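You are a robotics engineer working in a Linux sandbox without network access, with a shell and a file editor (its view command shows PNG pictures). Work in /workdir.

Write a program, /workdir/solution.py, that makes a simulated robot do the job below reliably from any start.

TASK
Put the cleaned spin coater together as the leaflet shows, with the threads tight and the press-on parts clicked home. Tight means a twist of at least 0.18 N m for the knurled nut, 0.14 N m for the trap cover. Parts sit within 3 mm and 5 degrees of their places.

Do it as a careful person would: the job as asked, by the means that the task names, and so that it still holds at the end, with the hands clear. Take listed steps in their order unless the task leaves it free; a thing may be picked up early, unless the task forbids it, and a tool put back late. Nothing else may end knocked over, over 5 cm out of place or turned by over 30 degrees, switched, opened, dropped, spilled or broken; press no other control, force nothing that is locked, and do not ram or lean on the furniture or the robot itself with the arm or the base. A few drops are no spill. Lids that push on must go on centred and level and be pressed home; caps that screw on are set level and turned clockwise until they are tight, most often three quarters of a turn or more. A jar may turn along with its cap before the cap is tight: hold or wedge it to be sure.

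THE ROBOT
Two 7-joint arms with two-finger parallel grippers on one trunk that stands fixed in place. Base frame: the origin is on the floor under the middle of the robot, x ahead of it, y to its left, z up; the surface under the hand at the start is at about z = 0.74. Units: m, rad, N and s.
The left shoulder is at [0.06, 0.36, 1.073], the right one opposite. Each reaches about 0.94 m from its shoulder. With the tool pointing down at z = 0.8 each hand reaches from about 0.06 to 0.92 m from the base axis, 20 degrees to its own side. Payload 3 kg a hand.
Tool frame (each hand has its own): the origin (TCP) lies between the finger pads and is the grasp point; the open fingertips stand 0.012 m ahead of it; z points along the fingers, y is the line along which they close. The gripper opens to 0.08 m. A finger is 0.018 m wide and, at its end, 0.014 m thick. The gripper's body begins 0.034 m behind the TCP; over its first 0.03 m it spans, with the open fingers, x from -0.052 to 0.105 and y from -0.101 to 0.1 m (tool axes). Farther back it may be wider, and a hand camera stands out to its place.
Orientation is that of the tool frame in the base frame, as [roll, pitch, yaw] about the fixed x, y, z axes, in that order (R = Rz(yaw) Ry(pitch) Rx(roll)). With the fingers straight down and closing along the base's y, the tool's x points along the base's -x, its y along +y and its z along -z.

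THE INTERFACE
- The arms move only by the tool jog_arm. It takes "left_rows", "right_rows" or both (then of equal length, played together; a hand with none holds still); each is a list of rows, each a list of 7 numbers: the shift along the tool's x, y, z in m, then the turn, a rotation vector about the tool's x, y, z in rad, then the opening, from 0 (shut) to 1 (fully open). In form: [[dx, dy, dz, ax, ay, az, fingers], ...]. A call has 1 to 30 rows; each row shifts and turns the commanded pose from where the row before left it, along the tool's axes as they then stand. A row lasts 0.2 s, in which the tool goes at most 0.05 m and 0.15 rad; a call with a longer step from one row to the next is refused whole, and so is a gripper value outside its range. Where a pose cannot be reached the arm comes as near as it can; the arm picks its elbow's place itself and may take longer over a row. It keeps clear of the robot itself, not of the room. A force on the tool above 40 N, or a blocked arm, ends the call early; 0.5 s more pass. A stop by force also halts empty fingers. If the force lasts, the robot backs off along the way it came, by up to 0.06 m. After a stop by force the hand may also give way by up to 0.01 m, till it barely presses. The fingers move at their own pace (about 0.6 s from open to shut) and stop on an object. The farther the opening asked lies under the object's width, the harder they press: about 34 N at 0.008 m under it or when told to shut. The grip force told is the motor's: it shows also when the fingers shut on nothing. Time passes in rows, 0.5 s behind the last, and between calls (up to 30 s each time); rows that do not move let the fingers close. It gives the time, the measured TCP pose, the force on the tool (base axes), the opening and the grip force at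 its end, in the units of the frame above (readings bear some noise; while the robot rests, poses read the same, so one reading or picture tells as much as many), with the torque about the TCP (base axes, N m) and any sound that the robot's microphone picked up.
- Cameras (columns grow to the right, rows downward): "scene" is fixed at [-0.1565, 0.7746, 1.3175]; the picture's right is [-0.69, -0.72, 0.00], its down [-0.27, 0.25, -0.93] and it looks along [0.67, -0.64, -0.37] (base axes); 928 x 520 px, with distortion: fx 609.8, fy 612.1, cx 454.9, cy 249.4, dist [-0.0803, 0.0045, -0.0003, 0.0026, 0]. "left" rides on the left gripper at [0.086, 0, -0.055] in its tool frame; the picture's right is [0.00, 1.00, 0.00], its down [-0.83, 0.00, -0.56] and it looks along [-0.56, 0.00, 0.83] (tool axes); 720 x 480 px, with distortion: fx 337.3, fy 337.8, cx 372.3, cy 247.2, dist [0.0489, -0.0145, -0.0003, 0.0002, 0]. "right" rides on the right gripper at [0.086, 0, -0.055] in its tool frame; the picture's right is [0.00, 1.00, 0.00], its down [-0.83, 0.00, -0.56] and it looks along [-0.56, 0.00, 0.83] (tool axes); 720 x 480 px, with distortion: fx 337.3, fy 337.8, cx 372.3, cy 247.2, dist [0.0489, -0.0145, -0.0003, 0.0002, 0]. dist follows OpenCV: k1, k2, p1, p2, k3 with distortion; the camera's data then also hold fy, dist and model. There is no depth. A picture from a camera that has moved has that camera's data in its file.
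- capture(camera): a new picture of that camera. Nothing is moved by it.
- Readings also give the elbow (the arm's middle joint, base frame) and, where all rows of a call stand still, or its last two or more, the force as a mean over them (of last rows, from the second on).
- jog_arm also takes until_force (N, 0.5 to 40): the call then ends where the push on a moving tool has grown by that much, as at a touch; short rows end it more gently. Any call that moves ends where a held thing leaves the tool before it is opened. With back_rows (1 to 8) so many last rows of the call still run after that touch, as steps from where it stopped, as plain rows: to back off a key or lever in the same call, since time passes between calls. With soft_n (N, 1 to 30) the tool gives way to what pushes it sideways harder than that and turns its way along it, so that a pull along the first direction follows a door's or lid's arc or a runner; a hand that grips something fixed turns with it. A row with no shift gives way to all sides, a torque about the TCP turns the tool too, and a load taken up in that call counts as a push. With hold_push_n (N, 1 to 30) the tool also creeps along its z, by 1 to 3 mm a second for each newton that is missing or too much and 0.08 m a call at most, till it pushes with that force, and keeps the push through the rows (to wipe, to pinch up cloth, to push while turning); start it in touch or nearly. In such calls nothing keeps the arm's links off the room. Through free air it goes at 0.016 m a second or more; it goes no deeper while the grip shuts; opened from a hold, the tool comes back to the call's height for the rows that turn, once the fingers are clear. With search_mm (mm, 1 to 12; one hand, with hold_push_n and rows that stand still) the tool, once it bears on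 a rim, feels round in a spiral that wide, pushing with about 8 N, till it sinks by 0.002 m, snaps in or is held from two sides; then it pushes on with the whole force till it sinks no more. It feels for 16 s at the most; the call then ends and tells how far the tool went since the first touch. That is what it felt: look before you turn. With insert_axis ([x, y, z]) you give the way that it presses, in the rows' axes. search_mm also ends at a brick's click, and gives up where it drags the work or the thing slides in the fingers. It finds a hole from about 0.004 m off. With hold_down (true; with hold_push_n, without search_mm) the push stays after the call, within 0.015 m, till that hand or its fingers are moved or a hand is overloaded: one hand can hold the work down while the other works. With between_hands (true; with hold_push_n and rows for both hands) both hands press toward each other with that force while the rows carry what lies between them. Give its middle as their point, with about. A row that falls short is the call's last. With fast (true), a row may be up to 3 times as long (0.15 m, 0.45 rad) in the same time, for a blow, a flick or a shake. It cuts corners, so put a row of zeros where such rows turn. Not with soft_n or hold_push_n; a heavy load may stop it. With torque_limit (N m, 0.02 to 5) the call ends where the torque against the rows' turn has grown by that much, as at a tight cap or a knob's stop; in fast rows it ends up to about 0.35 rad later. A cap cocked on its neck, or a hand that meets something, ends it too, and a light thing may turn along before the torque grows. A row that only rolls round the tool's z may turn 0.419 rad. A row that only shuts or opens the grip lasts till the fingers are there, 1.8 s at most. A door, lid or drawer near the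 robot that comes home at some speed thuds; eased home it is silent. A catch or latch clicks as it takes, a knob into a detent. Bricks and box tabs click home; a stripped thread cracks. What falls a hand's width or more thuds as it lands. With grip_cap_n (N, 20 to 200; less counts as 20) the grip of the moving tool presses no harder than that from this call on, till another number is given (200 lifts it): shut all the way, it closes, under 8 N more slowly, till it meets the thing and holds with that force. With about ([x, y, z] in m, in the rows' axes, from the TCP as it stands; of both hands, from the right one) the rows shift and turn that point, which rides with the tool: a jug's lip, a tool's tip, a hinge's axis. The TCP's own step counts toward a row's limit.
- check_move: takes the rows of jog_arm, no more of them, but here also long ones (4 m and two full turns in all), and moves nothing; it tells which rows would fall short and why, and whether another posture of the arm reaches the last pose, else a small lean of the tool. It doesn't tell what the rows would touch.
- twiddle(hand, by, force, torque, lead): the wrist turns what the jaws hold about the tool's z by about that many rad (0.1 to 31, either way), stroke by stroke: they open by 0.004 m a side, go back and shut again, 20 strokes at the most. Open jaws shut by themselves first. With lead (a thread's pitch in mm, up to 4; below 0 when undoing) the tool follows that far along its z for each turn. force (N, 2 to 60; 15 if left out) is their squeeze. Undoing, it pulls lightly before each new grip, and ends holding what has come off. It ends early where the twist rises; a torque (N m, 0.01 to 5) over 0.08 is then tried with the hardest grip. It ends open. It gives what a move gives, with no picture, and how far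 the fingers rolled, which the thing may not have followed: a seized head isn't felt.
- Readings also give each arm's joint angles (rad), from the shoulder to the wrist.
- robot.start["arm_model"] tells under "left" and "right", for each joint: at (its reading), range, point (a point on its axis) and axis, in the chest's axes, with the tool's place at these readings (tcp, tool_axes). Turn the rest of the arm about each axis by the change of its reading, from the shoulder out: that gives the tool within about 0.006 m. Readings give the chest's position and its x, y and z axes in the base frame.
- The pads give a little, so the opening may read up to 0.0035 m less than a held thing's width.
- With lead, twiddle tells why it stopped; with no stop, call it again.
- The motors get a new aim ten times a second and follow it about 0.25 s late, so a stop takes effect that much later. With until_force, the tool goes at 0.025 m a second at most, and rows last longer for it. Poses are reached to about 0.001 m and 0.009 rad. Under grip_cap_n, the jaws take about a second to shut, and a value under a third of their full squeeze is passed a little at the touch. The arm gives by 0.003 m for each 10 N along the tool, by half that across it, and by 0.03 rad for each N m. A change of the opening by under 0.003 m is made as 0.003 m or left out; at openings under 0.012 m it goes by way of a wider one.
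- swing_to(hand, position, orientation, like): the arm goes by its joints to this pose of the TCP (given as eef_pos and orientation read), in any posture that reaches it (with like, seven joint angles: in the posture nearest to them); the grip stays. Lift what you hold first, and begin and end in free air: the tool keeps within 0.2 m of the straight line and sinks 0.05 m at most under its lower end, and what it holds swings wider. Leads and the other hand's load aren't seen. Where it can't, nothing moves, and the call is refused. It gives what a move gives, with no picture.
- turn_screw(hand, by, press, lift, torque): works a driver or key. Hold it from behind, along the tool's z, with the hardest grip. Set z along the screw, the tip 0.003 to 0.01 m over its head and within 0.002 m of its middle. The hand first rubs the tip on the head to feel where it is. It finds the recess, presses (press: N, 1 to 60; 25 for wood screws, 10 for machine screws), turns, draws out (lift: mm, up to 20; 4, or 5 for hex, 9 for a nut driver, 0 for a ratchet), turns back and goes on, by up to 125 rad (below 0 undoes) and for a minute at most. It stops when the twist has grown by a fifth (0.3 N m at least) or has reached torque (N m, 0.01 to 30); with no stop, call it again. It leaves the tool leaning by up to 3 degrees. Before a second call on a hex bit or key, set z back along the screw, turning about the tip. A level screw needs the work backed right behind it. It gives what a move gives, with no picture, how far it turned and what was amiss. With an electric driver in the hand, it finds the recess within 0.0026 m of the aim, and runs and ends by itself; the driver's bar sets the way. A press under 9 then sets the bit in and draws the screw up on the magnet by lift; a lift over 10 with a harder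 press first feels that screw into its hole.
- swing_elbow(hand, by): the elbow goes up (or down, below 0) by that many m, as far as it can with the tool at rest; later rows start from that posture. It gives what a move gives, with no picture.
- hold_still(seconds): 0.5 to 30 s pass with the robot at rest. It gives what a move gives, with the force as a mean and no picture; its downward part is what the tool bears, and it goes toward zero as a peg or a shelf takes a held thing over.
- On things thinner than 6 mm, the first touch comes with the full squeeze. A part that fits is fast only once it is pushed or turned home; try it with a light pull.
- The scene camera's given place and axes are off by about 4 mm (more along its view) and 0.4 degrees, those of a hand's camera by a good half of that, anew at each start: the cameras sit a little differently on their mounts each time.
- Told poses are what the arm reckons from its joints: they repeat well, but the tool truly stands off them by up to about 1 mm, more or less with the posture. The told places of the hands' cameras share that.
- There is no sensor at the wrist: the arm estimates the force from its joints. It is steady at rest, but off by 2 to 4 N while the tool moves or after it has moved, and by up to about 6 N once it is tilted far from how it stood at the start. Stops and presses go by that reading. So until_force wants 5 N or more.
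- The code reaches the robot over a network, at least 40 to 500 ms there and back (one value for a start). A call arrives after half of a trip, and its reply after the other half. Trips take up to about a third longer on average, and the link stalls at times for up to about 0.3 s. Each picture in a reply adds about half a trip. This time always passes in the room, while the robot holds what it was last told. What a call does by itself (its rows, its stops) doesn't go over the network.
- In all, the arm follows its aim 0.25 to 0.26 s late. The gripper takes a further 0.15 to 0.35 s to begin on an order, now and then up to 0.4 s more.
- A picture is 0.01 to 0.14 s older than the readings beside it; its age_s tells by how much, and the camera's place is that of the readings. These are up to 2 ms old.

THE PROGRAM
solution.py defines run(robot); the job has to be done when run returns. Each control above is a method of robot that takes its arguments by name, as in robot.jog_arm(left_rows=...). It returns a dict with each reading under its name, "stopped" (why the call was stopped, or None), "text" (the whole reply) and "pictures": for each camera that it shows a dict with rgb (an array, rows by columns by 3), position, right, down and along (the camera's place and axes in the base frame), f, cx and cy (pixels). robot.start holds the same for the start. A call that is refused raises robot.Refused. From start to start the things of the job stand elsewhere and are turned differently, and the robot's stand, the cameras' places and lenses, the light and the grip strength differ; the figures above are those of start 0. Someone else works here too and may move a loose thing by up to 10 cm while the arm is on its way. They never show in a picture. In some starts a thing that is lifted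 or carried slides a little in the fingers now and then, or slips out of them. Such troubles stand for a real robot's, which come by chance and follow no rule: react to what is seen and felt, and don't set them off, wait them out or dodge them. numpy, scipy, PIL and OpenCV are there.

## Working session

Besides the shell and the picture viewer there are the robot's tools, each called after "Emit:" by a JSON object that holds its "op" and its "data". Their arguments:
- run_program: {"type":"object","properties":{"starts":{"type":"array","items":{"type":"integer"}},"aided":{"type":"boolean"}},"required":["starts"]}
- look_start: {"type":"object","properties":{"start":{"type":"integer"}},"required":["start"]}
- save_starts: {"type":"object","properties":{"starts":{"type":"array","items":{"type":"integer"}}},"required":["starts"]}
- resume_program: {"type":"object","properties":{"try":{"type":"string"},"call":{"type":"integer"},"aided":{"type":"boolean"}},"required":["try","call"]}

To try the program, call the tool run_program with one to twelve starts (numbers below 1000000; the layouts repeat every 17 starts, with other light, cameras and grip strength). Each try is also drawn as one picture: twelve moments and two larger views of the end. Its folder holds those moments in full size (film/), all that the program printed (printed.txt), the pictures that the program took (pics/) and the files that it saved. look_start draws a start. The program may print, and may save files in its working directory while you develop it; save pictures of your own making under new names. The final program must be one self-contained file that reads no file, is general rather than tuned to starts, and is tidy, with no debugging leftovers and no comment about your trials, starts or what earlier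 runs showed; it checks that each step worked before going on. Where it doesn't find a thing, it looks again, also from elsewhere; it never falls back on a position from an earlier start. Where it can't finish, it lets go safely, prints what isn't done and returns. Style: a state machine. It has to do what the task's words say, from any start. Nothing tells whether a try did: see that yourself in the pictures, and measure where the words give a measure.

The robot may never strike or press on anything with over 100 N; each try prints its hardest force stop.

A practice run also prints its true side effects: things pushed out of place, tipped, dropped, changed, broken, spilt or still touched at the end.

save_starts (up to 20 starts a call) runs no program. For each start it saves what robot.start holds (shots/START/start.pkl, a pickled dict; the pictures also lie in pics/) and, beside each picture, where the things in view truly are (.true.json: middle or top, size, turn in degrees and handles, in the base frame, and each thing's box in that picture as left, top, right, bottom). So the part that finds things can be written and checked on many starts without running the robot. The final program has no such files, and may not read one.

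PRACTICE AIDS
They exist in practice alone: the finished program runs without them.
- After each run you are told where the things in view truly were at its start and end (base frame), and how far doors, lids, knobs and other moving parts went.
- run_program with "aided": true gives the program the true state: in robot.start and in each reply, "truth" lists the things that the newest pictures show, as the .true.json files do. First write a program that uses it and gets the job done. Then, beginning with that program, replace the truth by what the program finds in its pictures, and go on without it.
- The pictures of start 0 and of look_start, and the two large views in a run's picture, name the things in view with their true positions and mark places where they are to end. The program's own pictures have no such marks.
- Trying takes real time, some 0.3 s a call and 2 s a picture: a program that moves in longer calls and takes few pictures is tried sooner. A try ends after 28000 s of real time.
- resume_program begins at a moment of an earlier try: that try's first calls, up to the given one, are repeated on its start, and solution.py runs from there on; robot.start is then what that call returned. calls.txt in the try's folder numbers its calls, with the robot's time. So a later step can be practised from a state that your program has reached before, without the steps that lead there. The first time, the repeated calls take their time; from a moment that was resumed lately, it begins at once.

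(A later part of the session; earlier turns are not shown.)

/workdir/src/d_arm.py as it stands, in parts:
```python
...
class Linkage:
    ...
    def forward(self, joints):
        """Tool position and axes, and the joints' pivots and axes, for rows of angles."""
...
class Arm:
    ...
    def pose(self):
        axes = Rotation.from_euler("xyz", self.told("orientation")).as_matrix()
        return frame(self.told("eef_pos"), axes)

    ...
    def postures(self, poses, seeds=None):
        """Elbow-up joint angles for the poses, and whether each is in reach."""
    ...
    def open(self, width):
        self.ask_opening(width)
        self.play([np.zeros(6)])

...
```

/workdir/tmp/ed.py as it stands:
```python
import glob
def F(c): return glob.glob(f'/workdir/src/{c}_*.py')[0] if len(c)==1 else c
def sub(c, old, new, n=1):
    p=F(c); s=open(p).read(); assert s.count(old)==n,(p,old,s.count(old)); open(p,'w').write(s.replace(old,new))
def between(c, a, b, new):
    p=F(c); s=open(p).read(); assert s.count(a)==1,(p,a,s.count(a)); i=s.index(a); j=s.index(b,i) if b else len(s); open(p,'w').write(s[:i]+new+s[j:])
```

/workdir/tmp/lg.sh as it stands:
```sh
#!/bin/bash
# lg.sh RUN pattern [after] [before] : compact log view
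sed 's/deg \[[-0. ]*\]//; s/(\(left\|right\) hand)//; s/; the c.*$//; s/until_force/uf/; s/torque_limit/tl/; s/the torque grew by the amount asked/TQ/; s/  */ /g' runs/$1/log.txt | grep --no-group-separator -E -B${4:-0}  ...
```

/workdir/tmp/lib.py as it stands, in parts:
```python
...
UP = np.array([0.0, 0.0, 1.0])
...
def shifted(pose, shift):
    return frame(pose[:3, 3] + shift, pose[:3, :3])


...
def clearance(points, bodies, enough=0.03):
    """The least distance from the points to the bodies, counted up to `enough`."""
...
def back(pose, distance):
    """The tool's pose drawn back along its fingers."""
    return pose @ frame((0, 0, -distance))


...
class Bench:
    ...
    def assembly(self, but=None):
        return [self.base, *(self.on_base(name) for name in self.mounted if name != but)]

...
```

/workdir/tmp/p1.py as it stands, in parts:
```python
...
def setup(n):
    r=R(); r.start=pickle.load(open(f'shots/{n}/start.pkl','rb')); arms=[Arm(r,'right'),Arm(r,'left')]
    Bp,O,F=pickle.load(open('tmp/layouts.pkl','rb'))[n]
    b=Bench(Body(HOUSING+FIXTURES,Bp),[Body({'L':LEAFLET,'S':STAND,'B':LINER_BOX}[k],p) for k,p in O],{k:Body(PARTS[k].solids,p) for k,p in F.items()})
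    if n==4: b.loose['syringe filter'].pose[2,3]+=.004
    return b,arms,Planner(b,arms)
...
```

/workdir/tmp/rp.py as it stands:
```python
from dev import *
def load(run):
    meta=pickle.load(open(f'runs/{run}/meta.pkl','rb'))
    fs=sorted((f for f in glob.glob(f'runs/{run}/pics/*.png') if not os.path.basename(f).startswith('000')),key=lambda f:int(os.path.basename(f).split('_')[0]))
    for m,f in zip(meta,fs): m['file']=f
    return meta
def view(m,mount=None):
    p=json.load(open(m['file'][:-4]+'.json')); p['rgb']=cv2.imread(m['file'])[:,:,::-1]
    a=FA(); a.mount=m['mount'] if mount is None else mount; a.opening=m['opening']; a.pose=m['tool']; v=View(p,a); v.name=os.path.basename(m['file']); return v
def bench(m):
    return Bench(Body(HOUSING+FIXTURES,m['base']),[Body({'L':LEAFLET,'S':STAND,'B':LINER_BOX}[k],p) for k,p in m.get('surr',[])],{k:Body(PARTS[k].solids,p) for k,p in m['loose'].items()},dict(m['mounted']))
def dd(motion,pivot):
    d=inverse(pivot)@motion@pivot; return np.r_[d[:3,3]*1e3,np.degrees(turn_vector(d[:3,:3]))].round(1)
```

Emit:
{"op": "run_program", "data": {"starts": [51,52,55,57,61,62,63,67], "aided": true}}

```text
start 51: the program ran to its end; ended at 886 s after 544 calls; force stops 0; side effects: none; picture: runs/019_start51/film.png
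truly, at the start (base frame, m): coater base middle [0.66, 0.009, 0.842], turned -87.0 degrees; catch bowl middle [0.722, 0.237, 0.761], turned 0.0 degrees; spindle guard middle [0.679, -0.286, 0.746], turned -167.0 degrees; fragment adapter middle [0.366, -0.317, 0.745], turned 141.0 degrees; splash ring middle [0.818, 0.442, 0.759], turned 104.0 degrees; coater lid middle [0.553, 0.436, 0.753], turned -6.0 degrees; post sleeve middle [0.504, -0.436, 0.769], turned 83.0 degrees; dispense arm middle [0.856, 0.097, 0.748], turned 138.0 degrees; syringe filter middle [0.796, -0.191, 0.762], turned 36.0 degrees; bronze element middle [0.793, -0.421, 0.752], turned -33.0 degrees; waste jar middle [0.67, -0.194, 0.765], turned -28.0 degrees; medium chuck middle [0.804, -0.064, 0.751], turned 144.0 degrees; small chuck middle [0.746, -0.561, 0.751], turned 58.0 degrees; large chuck middle [0.599, -0.303, 0.751], turned 81.0 degrees; knurled nut middle [0.647, -0.498, 0.748], turned 7.0 degrees; resist syringe middle [0.482, -0.171, 0.751], turned -161.0 degrees
truly, at the end (base frame, m): coater base middle [0.66, 0.009, 0.842], turned -87.0 degrees; catch bowl middle [0.657, 0.066, 0.824], turned 73.0 degrees; spindle guard middle [0.73, -0.346, 0.746], turned -166.0 degrees; fragment adapter middle [0.366, -0.317, 0.745], turned 141.0 degrees; splash ring middle [0.818, 0.442, 0.759], turned 104.0 degrees; coater lid middle [0.553, 0.436, 0.753], turned -6.0 degrees; post sleeve middle [0.504, -0.436, 0.769], turned 83.0 degrees; dispense arm middle [0.856, 0.097, 0.748], turned 138.0 degrees; syringe filter middle [0.796, -0.191, 0.762], turned 36.0 degrees; bronze element middle [0.793, -0.421, 0.752], turned -33.0 degrees; waste jar middle [0.67, -0.194, 0.765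], turned -28.0 degrees; medium chuck middle [0.804, -0.064, 0.751], turned 144.0 degrees; small chuck middle [0.746, -0.561, 0.751], turned 58.0 degrees; large chuck middle [0.599, -0.303, 0.751], turned 81.0 degrees; knurled nut middle [0.647, -0.498, 0.748], turned 7.0 degrees; resist syringe middle [0.482, -0.171, 0.751], turned -161.0 degrees
spindle guard: it does not lie between the fingers
medium chuck: something is in the fingers' way
medium chuck: something is in the fingers' way
medium chuck: something is in the fingers' way
medium chuck: something is in the fingers' way
medium chuck: something is in the fingers' way
medium chuck: something is in the fingers' way
Not done: spindle guard, large chuck, fragment adapter, splash ring, lid, speed knob, waste jar, bronze element, vent cap, trap cover, small chuck, medium chuck, post sleeve, dispense arm, knurled nut, syringe filter, resist syringe, syringe head.

start 52: the program ran to its end; ended at 1357 s after 897 calls; force stops 0; side effects: none; picture: runs/019_start52/film.png
truly, at the start (base frame, m): coater base middle [0.486, 0.2, 0.842], turned -14.0 degrees; catch bowl middle [0.571, 0.494, 0.761], turned -78.0 degrees; spindle guard middle [0.749, 0.115, 0.746], turned 136.0 degrees; fragment adapter middle [0.366, 0.028, 0.745], turned -94.0 degrees; splash ring middle [0.831, 0.368, 0.759], turned -157.0 degrees; coater lid middle [0.409, 0.714, 0.753], turned -105.0 degrees; post sleeve middle [0.671, -0.288, 0.769], turned -37.0 degrees; dispense arm middle [0.661, 0.673, 0.748], turned -22.0 degrees; syringe filter middle [0.626, -0.149, 0.762], turned -150.0 degrees; bronze element middle [0.559, -0.098, 0.752], turned 106.0 degrees; waste jar middle [0.518, -0.025, 0.765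], turned -60.0 degrees; medium chuck middle [0.672, -0.211, 0.751], turned -42.0 degrees; small chuck middle [0.441, -0.14, 0.751], turned -46.0 degrees; large chuck middle [0.599, -0.027, 0.751], turned -85.0 degrees; knurled nut middle [0.729, 0.046, 0.748], turned -106.0 degrees; resist syringe middle [0.335, -0.172, 0.751], turned 81.0 degrees
truly, at the end (base frame, m): coater base middle [0.485, 0.2, 0.842], turned -14.0 degrees; catch bowl middle [0.43, 0.214, 0.824], turned 169.0 degrees; fragment adapter middle [0.429, 0.214, 0.857], turned -68.0 degrees; splash ring middle [0.429, 0.214, 0.857], turned -81.0 degrees; coater lid middle [0.428, 0.214, 0.884], turned -169.0 degrees; post sleeve middle [0.531, 0.19, 0.882], turned 7.0 degrees; dispense arm middle [0.48, 0.201, 0.919], turned -13.0 degrees; syringe filter middle [0.429, 0.214, 0.923], turned -103.0 degrees; waste jar middle [0.589, 0.163, 0.828], turned -53.0 degrees; medium chuck middle [0.545, 0.25, 0.814], turned -145.0 degrees; small chuck middle [0.517, 0.131, 0.814], turned -60.0 degrees; knurled nut middle [0.531, 0.189, 0.935], turned -122.0 degrees; resist syringe middle [0.317, -0.168, 0.751], turned 172.0 degrees; syringe head middle [0.577, -0.226, 0.751], turned -13.0 degrees; trap cover middle [0.606, 0.231, 0.824], turned -7.0 degrees; vent cap middle [0.589, 0.163, 0.853], turned -39.0 degrees
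resist syringe: there is no way to take it
resist syringe: it was not found
resist syringe: it was not found
resist syringe: there is no way to take it
resist syringe: it found no way there; nothing moved
resist syringe: it found no way there; nothing moved
Not done: resist syringe, syringe head.

start 55: the program ran to its end; ended at 1134 s after 682 calls; force stops 0; side effects: none; picture: runs/019_start55/film.png
truly, at the start (base frame, m): coater base middle [0.585, 0.091, 0.842], turned -90.0 degrees; catch bowl middle [0.522, 0.339, 0.761], turned -80.0 degrees; spindle guard middle [0.668, -0.196, 0.746], turned -84.0 degrees; fragment adapter middle [0.76, 0.1, 0.745], turned 75.0 degrees; splash ring middle [0.833, 0.272, 0.759], turned -107.0 degrees; coater lid middle [0.591, 0.567, 0.753], turned -155.0 degrees; post sleeve middle [0.422, 0.015, 0.769], turned 135.0 degrees; dispense arm middle [0.803, 0.457, 0.748], turned 164.0 degrees; syringe filter middle [0.781, -0.136, 0.766], turned -96.0 degrees; bronze element middle [0.723, -0.071, 0.752], turned -19.0 degrees; waste jar middle [0.597, -0.267, 0.765], turned -76.0 degrees; medium chuck middle [0.448, 0.126, 0.751], turned -51.0 degrees; large chuck middle [0.554, -0.143, 0.751], turned 88.0 degrees; knurled nut middle [0.638, -0.098, 0.748], turned 111.0 degrees; resist syringe middle [0.558, -0.341, 0.751], turned -31.0 degrees; trap cover middle [0.745, 0.006, 0.761], turned 142.0 degrees
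truly, at the end (base frame, m): coater base middle [0.585, 0.091, 0.842], turned -90.0 degrees; catch bowl middle [0.585, 0.149, 0.824], turned -29.0 degrees; splash ring middle [0.584, 0.149, 0.857], turned -107.0 degrees; coater lid middle [0.584, 0.149, 0.884], turned 154.0 degrees; post sleeve middle [0.585, 0.044, 0.882], turned 125.0 degrees; dispense arm middle [0.585, 0.096, 0.919], turned -90.0 degrees; waste jar middle [0.572, -0.019, 0.828], turned -55.0 degrees; medium chuck middle [0.647, 0.044, 0.814], turned 68.0 degrees; small chuck middle [0.525, 0.044, 0.814], turned -140.0 degrees; trap cover middle [0.643, -0.019, 0.824], turned 173.0 degrees; vent cap middle [0.572, -0.019, 0.853], turned -97.0 degrees; speed knob middle [0.519, -0.019, 0.814], turned -13.0 degrees
dispense arm: there is no way to put it in as it is held
dispense arm: there is no way to put it in as it is held
dispense arm: there is no way to put it in as it is held
The spin coater is put together.

start 57: the program ran to its end; ended at 1087 s after 735 calls; force stops 0; side effects: none; picture: runs/019_start57/film.png
truly, at the start (base frame, m): coater base middle [0.584, 0.164, 0.842], turned 28.0 degrees; catch bowl middle [0.641, 0.439, 0.761], turned -147.0 degrees; spindle guard middle [0.748, -0.065, 0.746], turned 17.0 degrees; fragment adapter middle [0.849, 0.186, 0.745], turned -82.0 degrees; splash ring middle [0.916, 0.396, 0.759], turned -113.0 degrees; coater lid middle [0.522, 0.625, 0.753], turned 111.0 degrees; post sleeve middle [0.806, -0.352, 0.769], turned 108.0 degrees; dispense arm middle [0.748, 0.6, 0.748], turned 156.0 degrees; syringe filter middle [0.63, -0.021, 0.762], turned 124.0 degrees; bronze element middle [0.785, 0.057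, 0.752], turned 4.0 degrees; waste jar middle [0.857, 0.083, 0.765], turned -17.0 degrees; medium chuck middle [0.694, -0.327, 0.751], turned 83.0 degrees; small chuck middle [0.645, -0.165, 0.751], turned -175.0 degrees; large chuck middle [0.409, -0.023, 0.751], turned -92.0 degrees; knurled nut middle [0.566, -0.046, 0.748], turned -14.0 degrees; resist syringe middle [0.636, -0.254, 0.751], turned 143.0 degrees
truly, at the end (base frame, m): coater base middle [0.584, 0.164, 0.842], turned 28.0 degrees; catch bowl middle [0.533, 0.137, 0.824], turned 149.0 degrees; fragment adapter middle [0.533, 0.136, 0.857], turned 36.0 degrees; splash ring middle [0.533, 0.136, 0.857], turned -13.0 degrees; coater lid middle [0.532, 0.137, 0.884], turned 60.0 degrees; dispense arm middle [0.579, 0.162, 0.919], turned 28.0 degrees; syringe filter middle [0.532, 0.137, 0.923], turned -149.0 degrees; waste jar middle [0.686, 0.205, 0.828], turned 161.0 degrees; medium chuck middle [0.596, 0.241, 0.814], turned -89.0 degrees; small chuck middle [0.654, 0.133, 0.814], turned -77.0 degrees; knurled nut middle [0.625, 0.186, 0.935], turned -50.0 degrees; trap cover middle [0.654, 0.267, 0.824], turned -129.0 degrees; vent cap middle [0.686, 0.205, 0.853], turned 105.0 degrees; speed knob middle [0.712, 0.158, 0.814], turned -24.0 degrees
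post sleeve: there is no free way for the arm
The spin coater is put together.

start 61: the program ran to its end; ended at 1212 s after 676 calls; force stops 0; side effects: none; picture: runs/019_start61/film.png
truly, at the start (base frame, m): coater base middle [0.585, 0.091, 0.842], turned -90.0 degrees; catch bowl middle [0.511, 0.315, 0.761], turned -177.0 degrees; spindle guard middle [0.388, -0.035, 0.746], turned 171.0 degrees; fragment adapter middle [0.754, 0.036, 0.745], turned 98.0 degrees; splash ring middle [0.899, 0.376, 0.759], turned -78.0 degrees; coater lid middle [0.447, 0.532, 0.753], turned 61.0 degrees; post sleeve middle [0.612, -0.234, 0.769], turned 48.0 degrees; dispense arm middle [0.569, 0.522, 0.748], turned -64.0 degrees; syringe filter middle [0.586, -0.153, 0.762], turned -158.0 degrees; bronze element middle [0.456, -0.457, 0.752], turned -77.0 degrees; waste jar middle [0.539, -0.26, 0.765], turned -3.0 degrees; medium chuck middle [0.686, -0.332, 0.751], turned 151.0 degrees; small chuck middle [0.571, -0.352, 0.751], turned -66.0 degrees; large chuck middle [0.4, 0.123, 0.751], turned -127.0 degrees; knurled nut middle [0.472, -0.236, 0.748], turned -40.0 degrees; resist syringe middle [0.508, -0.128, 0.751], turned -35.0 degrees
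truly, at the end (base frame, m): coater base middle [0.585, 0.091, 0.842], turned -90.0 degrees; catch bowl middle [0.585, 0.149, 0.824], turned -127.0 degrees; splash ring middle [0.584, 0.149, 0.857], turned -28.0 degrees; coater lid middle [0.584, 0.149, 0.884], turned 11.0 degrees; post sleeve middle [0.585, 0.044, 0.882], turned 67.0 degrees; dispense arm middle [0.585, 0.096, 0.919], turned -91.0 degrees; syringe filter middle [0.586, 0.149, 0.923], turned -178.0 degrees; waste jar middle [0.573, -0.019, 0.828], turned 18.0 degrees; medium chuck middle [0.647, 0.044, 0.814], turned 102.0 degrees; small chuck middle [0.525, 0.044, 0.814], turned 142.0 degrees; knurled nut middle [0.585, 0.044, 0.935], turned -33.0 degrees; resist syringe middle [0.586, 0.149, 0.974], turned 58.0 degrees; syringe head middle [0.586, 0.149, 1.014], turned -94.0 degrees; trap cover middle [0.643, -0.019, 0.824], turned -65.0 degrees; vent cap middle [0.573, -0.019, 0.853], turned 20.0 degrees; speed knob middle [0.519, -0.019, 0.814], turned 169.0 degrees
The spin coater is put together.

start 62: the program ran to its end; ended at 1333 s after 744 calls; force stops 0; side effects: none; picture: runs/019_start62/film.png
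truly, at the start (base frame, m): coater base middle [0.585, 0.141, 0.842], turned -90.0 degrees; catch bowl middle [0.546, 0.393, 0.761], turned -81.0 degrees; spindle guard middle [0.37, 0.104, 0.746], turned -80.0 degrees; fragment adapter middle [0.626, -0.108, 0.745], turned -95.0 degrees; splash ring middle [0.762, 0.381, 0.759], turned 176.0 degrees; coater lid middle [0.538, 0.565, 0.753], turned 173.0 degrees; post sleeve middle [0.493, -0.177, 0.769], turned 111.0 degrees; dispense arm middle [0.79, 0.526, 0.748], turned -160.0 degrees; syringe filter middle [0.652, -0.297, 0.762], turned 44.0 degrees; bronze element middle [0.622, -0.241, 0.752], turned -87.0 degrees; waste jar middle [0.455, -0.266, 0.765], turned -114.0 degrees; medium chuck middle [0.77, -0.037, 0.751], turned -29.0 degrees; small chuck middle [0.549, -0.428, 0.751], turned 171.0 degrees; large chuck middle [0.56, -0.225, 0.751], turned -55.0 degrees; knurled nut middle [0.545, -0.061, 0.748], turned 78.0 degrees; resist syringe middle [0.707, -0.402, 0.751], turned 141.0 degrees
truly, at the end (base frame, m): coater base middle [0.585, 0.141, 0.842], turned -90.0 degrees; catch bowl middle [0.586, 0.199, 0.824], turned -41.0 degrees; splash ring middle [0.585, 0.199, 0.857], turned 167.0 degrees; coater lid middle [0.585, 0.198, 0.884], turned 133.0 degrees; post sleeve middle [0.493, -0.177, 0.769], turned 111.0 degrees; dispense arm middle [0.79, 0.526, 0.748], turned -160.0 degrees; syringe filter middle [0.652, -0.297, 0.762], turned 44.0 degrees; waste jar middle [0.573, 0.03, 0.828], turned -93.0 degrees; medium chuck middle [0.749, 0.008, 0.751], turned 101.0 degrees; small chuck middle [0.525, 0.093, 0.814], turned 31.0 degrees; knurled nut middle [0.545, -0.061, 0.748], turned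 78.0 degrees; resist syringe middle [0.707, -0.402, 0.751], turned 141.0 degrees; syringe head middle [0.387, -0.176, 0.751], turned -136.0 degrees; trap cover middle [0.643, 0.031, 0.824], turned -77.0 degrees; vent cap middle [0.573, 0.03, 0.853], turned 3.0 degrees; speed knob middle [0.519, 0.031, 0.814], turned -12.0 degrees
medium chuck: stopped in row 5 (right hand): the held thing left the tool; the commanded pose is now the measured one
medium chuck: there is no way to take it
medium chuck: there is no way to take it
medium chuck: there is no way to take it
medium chuck: there is no way to take it
medium chuck: there is no way to take it
Not done: medium chuck, post sleeve, dispense arm, knurled nut, syringe filter, resist syringe, syringe head.

start 63: the program ran to its end; ended at 1280 s after 754 calls; force stops 0; side effects: none; picture: runs/019_start63/film.png
truly, at the start (base frame, m): coater base middle [0.459, 0.113, 0.842], turned -63.0 degrees; catch bowl middle [0.533, 0.417, 0.761], turned -94.0 degrees; spindle guard middle [0.523, -0.108, 0.746], turned 12.0 degrees; fragment adapter middle [0.622, -0.206, 0.745], turned 107.0 degrees; splash ring middle [0.725, 0.396, 0.759], turned 120.0 degrees; coater lid middle [0.461, 0.567, 0.753], turned 18.0 degrees; post sleeve middle [0.561, -0.345, 0.769], turned 171.0 degrees; dispense arm middle [0.626, 0.552, 0.748], turned -179.0 degrees; syringe filter middle [0.747, 0.123, 0.762], turned -93.0 degrees; bronze element middle [0.643, 0.163, 0.752], turned 138.0 degrees; waste jar middle [0.685, 0.043, 0.765], turned 41.0 degrees; medium chuck middle [0.674, 0.111, 0.751], turned -29.0 degrees; small chuck middle [0.686, -0.219, 0.751], turned 66.0 degrees; large chuck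 middle [0.381, -0.39, 0.751], turned -3.0 degrees; resist syringe middle [0.758, -0.247, 0.751], turned 172.0 degrees; syringe head middle [0.517, -0.185, 0.751], turned -116.0 degrees
truly, at the end (base frame, m): coater base middle [0.459, 0.113, 0.842], turned -63.0 degrees; catch bowl middle [0.433, 0.164, 0.824], turned -28.0 degrees; fragment adapter middle [0.433, 0.164, 0.857], turned 143.0 degrees; splash ring middle [0.434, 0.164, 0.857], turned 137.0 degrees; coater lid middle [0.434, 0.164, 0.884], turned -26.0 degrees; post sleeve middle [0.48, 0.07, 0.882], turned -147.0 degrees; dispense arm middle [0.454, 0.116, 0.919], turned -60.0 degrees; syringe filter middle [0.427, 0.161, 0.923], turned -112.0 degrees; waste jar middle [0.497, 0.009, 0.828], turned 58.0 degrees; medium chuck middle [0.536, 0.098, 0.814], turned -12.0 degrees; small chuck middle [0.426, 0.044, 0.814], turned 93.0 degrees; knurled nut middle [0.48, 0.071, 0.935], turned -177.0 degrees; resist syringe middle [0.678, 0.186, 0.751], turned -98.0 degrees; syringe head middle [0.517, -0.185, 0.751], turned -116.0 degrees; trap cover middle [0.56, 0.04, 0.824], turned -14.0 degrees; vent cap middle [0.497, 0.009, 0.853], turned 32.0 degrees
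spindle guard: it is not where it was seen
resist syringe: the arm fell short
resist syringe: the arm fell short
resist syringe: the arm fell short
resist syringe: the arm fell short
resist syringe: the arm fell short
resist syringe: the arm fell short
resist syringe: the arm fell short
resist syringe: the arm fell short
resist syringe: the arm fell short
Not done: resist syringe, syringe head.

start 67: the program ran to its end; ended at 1020 s after 639 calls; force stops 0; side effects: none; picture: runs/019_start67/film.png
truly, at the start (base frame, m): coater base middle [0.43, 0.042, 0.842], turned 15.0 degrees; catch bowl middle [0.479, 0.322, 0.761], turned 87.0 degrees; spindle guard middle [0.54, -0.138, 0.746], turned 29.0 degrees; fragment adapter middle [0.667, -0.164, 0.745], turned -100.0 degrees; splash ring middle [0.888, 0.172, 0.759], turned 104.0 degrees; coater lid middle [0.666, 0.438, 0.753], turned -56.0 degrees; post sleeve middle [0.693, -0.437, 0.769], turned 103.0 degrees; dispense arm middle [0.523, 0.486, 0.748], turned -97.0 degrees; syringe filter middle [0.763, 0.13, 0.762], turned -43.0 degrees; bronze element middle [0.438, -0.165, 0.752], turned 58.0 degrees; waste jar middle [0.343, -0.129, 0.765], turned 123.0 degrees; medium chuck middle [0.675, -0.278, 0.751], turned -76.0 degrees; small chuck middle [0.708, 0.024, 0.751], turned 16.0 degrees; large chuck middle [0.567, -0.355, 0.751], turned 4.0 degrees; knurled nut middle [0.408, -0.334, 0.748], turned -57.0 degrees; resist syringe middle [0.748, -0.04, 0.751], turned -40.0 degrees
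truly, at the end (base frame, m): coater base middle [0.43, 0.042, 0.842], turned 15.0 degrees; catch bowl middle [0.374, 0.027, 0.824], turned 22.0 degrees; splash ring middle [0.374, 0.028, 0.857], turned 171.0 degrees; coater lid middle [0.373, 0.028, 0.884], turned -91.0 degrees; post sleeve middle [0.475, 0.055, 0.882], turned 148.0 degrees; dispense arm middle [0.424, 0.041, 0.919], turned 15.0 degrees; syringe filter middle [0.373, 0.028, 0.923], turned 12.0 degrees; waste jar middle [0.539, 0.061, 0.828], turned 149.0 degrees; medium chuck middle [0.458, 0.115, 0.814], turned -20.0 degrees; knurled nut middle [0.475, 0.055, 0.935], turned -57.0 degrees; resist syringe middle [0.373, 0.028, 0.974], turned -95.0 degrees; syringe head middle [0.373, 0.028, 1.014], turned 152.0 degrees; trap cover middle [0.52, 0.127, 0.824], turned 56.0 degrees; vent cap middle [0.539, 0.061, 0.853], turned -73.0 degrees; speed knob middle [0.553, 0.008, 0.814], turned 114.0 degrees
The spin coater is put together.
```

```bash
cd /workdir
ls -l --time-style=full-iso runs/019_start6[23]/log.txt | cut -c35-62; grep -h rss runs/019_start62/log.txt | tail -1; W=150 tmp/lg.sh 019_start51 'NOTE medium' 0 6 | head -7;  echo; W=420 tmp/lg.sh 019_start63 'MOVE ERR' 0 0 | head -1 | cut -c1-90; W=150 tmp/lg.sh 019_start63 'MOVE ERR' 0 9 | head -9; W=120 tmp/lg.sh 019_start63 'mounted (disp|syringe f|knur)' 0 0 | uniq; W=150 tmp/lg.sh 019_start63 'INSERT syringe filter' 6 4
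```

```text
7-01-01 11:50:09.518408611 +
7-01-01 11:58:29.354429693 +
    rss 359 cpu 185
CHOOSE spindle guard t=312 call=191 pic=53
 plan right tilt 0 room 7.0 medium chuck final False q [ 0.4 1.2 0. 0.7 -0. 1.2 0.4] cpu 1
APPROACH medium chuck t=312 call=191 pic=53
 fit refit d [-1. 0.4 0. ] sup 0.87 n 337
GRASP medium chuck t=331 call=194 pic=54
 play {'uf': 8.0} 7 F [-2.6 -0.6 2.2] Mz 0.28 op 42.0 
 !!NOTE medium chuck grasp something is in the fingers' way

 MOVE ERR 5.1 mm 6 mrad move [ 0.7 1.2 -0. 0.9 -0.1 0.7 -2.2] 
 play {'uf': 8.0} 6 F [-0.2 0.6 2.5] Mz -0.05 op 32.0 
 fit refit d [ 0.2 -0.2 0. ] sup 0.62 n 594
 fit refit d [-0.1 -0.6 0. ] deg [ 0. 0. -0.5] sup 0.62 n 157
 hold [-55.9 -0. -6. ] op 20.5 gf 38.3
CARRY resist syringe t=1140 call=684 pic=138
 truth-held [-2.1 1.3 -0.1] tilt 90
 fit has_slid d [ 0. -0.6 -0.2] sup 0.60 n 154
 room 7.0 q [ 0.7 1.1 -0. 1. -0.1 0.7 -2.2] planned [ 0.7 1.1 -0. 1. -0.1 0.7 -2.2]
INSERT resist syringe t=1145 call=688 pic=139
 mounted dispense arm [-0.7 -0.3 0.2] 0.2
 mounted knurled nut [-0.9 -0.1 7.7] 
 mounted syringe filter [0.4 0.8 0.1] 
 fit has_slid d [ 0. 0.2 -0.3] sup 0.46 n 136
 fit refit_base d [ 0.3 -0.1 0.1] deg [ 0. 0. -0.1] sup 0.68 n 1194
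 fit refit d [0.8 0.2 0. ] deg [ 0. 0. -0.8] sup 0.68 n 155
 room 5.5 q [ 0.5 -0.3 0. 2.5 0. 0.9 -0.6] planned [ 0.5 -0.3 0. 2.5 0. 0.9 -0.6]
INSERT syringe filter t=1104 call=665 pic=134
 play {'uf': 8} 16 foot 160.7 off [-0.2 -0.4] F [-0.1 0.5 1.9] Mz 0.10 op 28.4 row 15 : TOUCH; the 
RELEASE syringe filter t=1112 call=669 pic=134
INSPECT syringe filter t=1115 call=671 pic=134
 fit refit_base d [-0.1 -0. -0.1] sup 0.66 n 1404
 fit refit d [ 0.5 -0.4 0. ] sup 0.63 n 156
 mounted syringe filter [0.4 0.8 0.1] 
```

```bash
cd /workdir && W=170 tmp/lg.sh 019_start63 'NOTE resist' 0 6 | grep -v "fit " | sed 's/clock.*//' | head -16;  W=150 tmp/lg.sh 019_start63 'plan.*resist' | head -3; echo;  W=170 tmp/lg.sh 019_start52 'plan.*resist|missing|swing|^CARRY resist|hold \[-[3-6]' | tail -22 | sed 's/swing/sw/' | cut -c1-140
```

```text
 truth-held [-2.1 1.3 -0.1] tilt 90
 room 7.0 q [ 0.7 1.1 -0. 1. -0.1 0.7 -2.2] planned [ 0.7 1.1 -0. 1. -0.1 0.7 -2.2]
INSERT resist syringe t=1145 call=688 pic=139
 MOVE ERR 5.1 mm 6 mrad move [ 0.7 1.2 -0. 0.9 -0.1 0.7 -2.2] 
 MOVE ERR 12.5 mm 14 mrad move [ 0.7 1.3 -0. 0.9 -0.1 0.7 -2.2] 
 !!NOTE resist syringe insert the arm fell short
CARRY resist syringe t=1157 call=692 pic=139
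 truth-held [-2. 0.8 0.5] tilt 90
 room 7.0 q [ 0.7 1.1 0. 1. -0.1 0.7 -2.2] planned [ 0.7 1.1 -0. 1. -0.1 0.7 -2.2]
INSERT resist syringe t=1160 call=695 pic=140
 MOVE ERR 9.4 mm 14 mrad move [ 0.7 1.3 0. 0.9 -0.1 0.7 -2.2] 
 !!NOTE resist syringe insert the arm fell short
CARRY resist syringe t=1172 call=699 pic=140
 truth-held [-1.5 0.8 0.5] tilt 90
 room 7.0 q [ 0.7 1.1 -0. 1. -0.1 0.7 -2.2] planned [ 0.7 1.1 -0. 1. -0.1 0.7 -2.2]
INSERT resist syringe t=1175 call=702 pic=141
 plan right tilt 15 room 2.2 resist syringe final False q [ 0.1 0.7 0.1 1.8 0.1 0.3 -3. ] cpu 8

 hold [-5.8 0. 22.2] op 13.9 gf 42.9
 hold [-6.8 -0.4 22.7] op 30.6 gf 43.1
 missing ['resist syringe'] awkward [] 3 base [485.1 200.7 740. ] -13.5
 missing ['resist syringe'] awkward [] 3 base [484.9 200.8 740.2] -13.6
 missing [] awkward ['resist syringe'] 3 base [485. 200.8 740.2] -13.6
 missing [] awkward [] 3 base [485. 200.7 740.1] -13.5
 plan right tilt -0 room 7.0 resist syringe final True q [ 0.6 0. -0. 2.9 -0. 0.2 -0.8] cpu 1
 hold [-46.5 -0. 2.9] op 20.5 gf 43.3
CARRY resist syringe t=1332 call=873 pic=192
 sw 2 dt 2.4 dq 0.9 off 0.04 [ 0.5 -0.5 0. 2.9 0. 0.8 -0.9] [ 1. 0.2 -0. 2. -0.6 1.3 -1. ] [ 1.1 0.2 -0.1 2. -0.6 1.3 -1. ] 
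 sw 1 dt 1.6 dq 0.5 off 0.03 [ 1. 0.2 -0. 2. -0.6 1.3 -1. ] [ 1.3 0.6 -0.1 1.5 -1. 1.5 -1. ] [ 1.3 0.6 -0.1 1.5 -0.9 1.5 -1. ] 
 sw 0 dt 0.0 dq 0.2 off 0.23 [ 1.3 0.6 -0.1 1.5 -1. 1.5 -1. ] [ 1.3 0.6 -0.1 1.5 -1. 1.5 -1. ] [ 1.4 0.8 -0.2 1.3 -1.1 1.6 -1.1] 
 sw 1 dt 0.0 dq 0.5 off 0.46 [ 1.3 0.6 -0.1 1.5 -1. 1.5 -1. ] [ 1.3 0.6 -0.1 1.5 -1. 1.5 -1. ] [ 1.6 1. -0.2 1.1 -1.3 1.7 -1.1] 
 sw 2 dt 1.6 dq 0.9 off 0.46 [ 1. 0.2 -0. 2. -0.6 1.3 -1. ] [ 1.3 0.6 -0.1 1.5 -1. 1.5 -1. ] [ 1.6 1. -0.2 1.1 -1.3 1.7 -1.1] 
 sw 3 dt 4.0 dq 1.8 off 0.46 [ 0.5 -0.5 0. 2.9 0. 0.8 -0.9] [ 1.3 0.6 -0.1 1.5 -1. 1.5 -1. ] [ 1.6 1. -0.2 1.1 -1.3 1.7 -1.1] 
CARRY resist syringe t=1338 call=880 pic=192
 sw 1 dt 1.4 dq 0.1 off 0.02 [ 1.3 0.6 -0.1 1.5 -1. 1.5 -1. ] [ 1.3 0.7 -0.1 1.4 -1. 1.6 -1.1] [ 1.4 0.7 -0.1 1.4 -1. 1.6 -1.1] 
 sw 0 dt 0.0 dq 0.1 off 0.06 [ 1.3 0.7 -0.1 1.4 -1. 1.6 -1.1] [ 1.3 0.7 -0.1 1.4 -1. 1.6 -1.1] [ 1.4 0.7 -0.1 1.4 -1.1 1.6 -1.1] 
 sw 1 dt 0.0 dq 0.1 off 0.12 [ 1.3 0.7 -0.1 1.4 -1. 1.6 -1.1] [ 1.3 0.7 -0.1 1.4 -1. 1.6 -1.1] [ 1.4 0.8 -0.2 1.3 -1.1 1.6 -1.1] 
 sw 2 dt 1.4 dq 0.2 off 0.12 [ 1.3 0.6 -0.1 1.5 -1. 1.5 -1. ] [ 1.3 0.7 -0.1 1.4 -1. 1.6 -1.1] [ 1.4 0.8 -0.2 1.3 -1.1 1.6 -1.1] 
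 sw 3 dt 1.4 dq 0.5 off 0.35 [ 1.3 0.6 -0.1 1.5 -1. 1.5 -1. ] [ 1.3 0.7 -0.1 1.4 -1. 1.6 -1.1] [ 1.6 1. -0.2 1.1 -1.3 1.7 -1.1] 
CARRY resist syringe t=1339 call=885 pic=192
```

```bash
cd /workdir && W=150 tmp/lg.sh 019_start62 'NOTE medium.*left the' 0 9 | cut -c1-130; W=150 tmp/lg.sh 017_start36 'plan.*q' | tail -4 | head -2; cat > tmp/tr.py <<'EOF'
# tr.py RUN name : truth changes of a thing
import pickle,sys
m=pickle.load(open(f'/workdir/runs/{sys.argv[1]}/meta.pkl','rb')); last=None
for x in m:
    tr=x['truth'] or []; tr=tr['things'] if isinstance(tr,dict) else tr
    for t in tr:
        if t['name']==sys.argv[2] and (t['centre'],t['tilt'])!=last: last=(t['centre'],t['tilt']); print(x['n'],x['state'],t['centre'],t['tilt'],t['foot_top_z'])
EOF
python3 tmp/tr.py 019_start62 'medium chuck'; python3 tmp/tr.py 019_start52 'resist syringe' | head -4; grep -h "plan.*medium" runs/01[89]_start*/log.txt | cut -c10-30 | tr '\n' '|'; ls runs/019_start52/film | tail -3
```

```text
CHOOSE small chuck t=753 call=419 pic=89
 plan right tilt 15 room 7.0 medium chuck final True q [ 0.6 1. -0.1 1.2 -0.2 0.9 -1.8] cpu 1
APPROACH medium chuck t=753 call=419 pic=89
 fit refit d [-0.6 -1.2 0. ] sup 0.88 n 322
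GRASP medium chuck t=762 call=423 pic=90
 play {'uf': 8.0} 7 F [-1.4 -0.1 1.3] Mz 0.14 op 42.0 
 fit refit d [ 0. -0.1 0.1] sup 0.84 n 659
 fit refit d [-0.1 -0.2 0. ] sup 0.79 n 272
 play {} 5 foot 59.9 off [ 122.6 -131.2] F [-0.1 -0.1 -0.1] Mz -0.02 op 0.0 row 5 : the held thing left the tool
 !!NOTE medium chuck grasp stopped in row 5 : the held thing left the tool
 plan right tilt 15 room 7.0 final True q [ 0.1 0.1 -0. 2.7 -0. 0.6 -0. ] cpu 1
 plan right tilt 15 room 7.0 final True q [-0.1 0.7 -0. 1.6 -0. 1.1 -0.1] cpu 1
1 survey [0.77, -0.037, 0.751] 0 [0.74, 0.762]
93 survey [0.749, 0.008, 0.751] 180 [0.74, 0.762]
1 survey [0.335, -0.172, 0.751] 90 [0.74, 0.762]
192 grasp [0.335, -0.171, 0.751] 90 [0.74, 0.762]
193 carry [0.335, -0.171, 0.806] 90 [0.79, 0.821]
right tilt 15 room 7.|right tilt 0 room 7.0|right tilt 0 room 7.0|right tilt 0 room 7.0|right tilt 0 room 7.0|right tilt 0 room 7.0|right tilt 0 room 7.0|left tilt 15 room 7.0|right tilt -15 room 6|right tilt 25 room 7.|right tilt 15 room 7.|right tilt 15 room 7.|left tilt 15 room 7.0|right tilt 15 room 7.|09_1013s.png
10_1190s.png
11_1357s.png
```

```bash
cd /workdir && cat > tmp/q2.py <<'EOF'
import os; os.chdir('/workdir')
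from rp import *
from p1 import setup
M=load('019_start63'); m=M[138]; b0,arms,pl=setup(12); b=bench(m); arm=arms[0]
for dz in (0,-.015,-.03,-.045):
    (q,),ok=arm.postures([shifted(m['tool'],dz*UP)],[[.7,1.1,0,1,-.1,.7,-2.2]]); piv=arm.linkage.forward(q[None])[2][0]
    pts=np.linspace(piv[3],piv[5],12); print(dz,q,[round(clearance(p[None],b.assembly(),.2)*1e3) for p in pts])
print(piv)
M=load('019_start51'); m=M[53]; b=bench(m); print(m['state'],m['tool'][:3,3],b.loose['medium chuck'].pose[:3,3])
b0,arms,pl=setup(0); arm=arms[0]
for d in (0,-.035,-.055,-.065):
    (q,),ok=arm.postures([back(m['tool'],d)]); piv=arm.linkage.forward(q[None])[2][0]; print(d,q,ok,[round(clearance(p[None],b.assembly(),.2)*1e3) for p in np.linspace(piv[3],piv[5],6)])
print(arm.robot.start['arm_model']['right']['range'])
im=cv2.imread(sorted(glob.glob('runs/019_start52/film/*.png'))[-1]); cv2.imwrite('tmp/a.png',cv2.resize(im,None,fx=640/im.shape[1],fy=640/im.shape[1],interpolation=cv2.INTER_AREA))
EOF
python3 tmp/q2.py
```

```text
0 [ 0.72  1.14 -0.02  1.02 -0.12  0.68 -2.18] [200, 200, 200, 200, 194, 164, 135, 111, 92, 82, 85, 100]
-0.015 [ 0.72  1.18 -0.02  0.99 -0.12  0.67 -2.18] [200, 200, 200, 200, 185, 154, 124, 99, 80, 71, 76, 95]
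-0.03 [ 0.72  1.21 -0.02  0.97 -0.12  0.66 -2.18] [200, 200, 200, 200, 176, 144, 114, 88, 68, 60, 70, 91]
-0.045 [ 0.72  1.25 -0.02  0.94 -0.12  0.66 -2.18] [200, 200, 200, 200, 168, 135, 104, 77, 57, 52, 65, 88]
[[ 0.06 -0.36  1.07]
 [ 0.06 -0.36  1.07]
 [ 0.29 -0.16  1.17]
 [ 0.31 -0.15  1.09]
 [ 0.58  0.09  0.94]
 [ 0.58  0.09  0.94]
 [ 0.67  0.16  0.86]]
approach [ 0.8  -0.06  0.83] [ 0.8  -0.06  0.74]
0 [0.38 1.23 0.   0.71 0.   1.2  0.38] [ True] [200, 200, 200, 183, 136, 124]
-0.035 [0.38 1.32 0.   0.64 0.   1.18 0.38] [ True] [200, 200, 200, 164, 112, 101]
-0.055 [0.38 1.4  0.   0.54 0.   1.2  0.38] [ True] [200, 200, 200, 153, 99, 91]
-0.065 [0.38 1.46 0.   0.47 0.   1.22 0.38] [False] [200, 200, 200, 150, 94, 87]
[[-2.86234, 2.86234], [-1.72788, 1.72788], [-2.86234, 2.86234], [0.10472, 3.03687], [-2.86234, 2.86234], [-0.57596, 3.12414], [-3.64774, 2.07694]]
```

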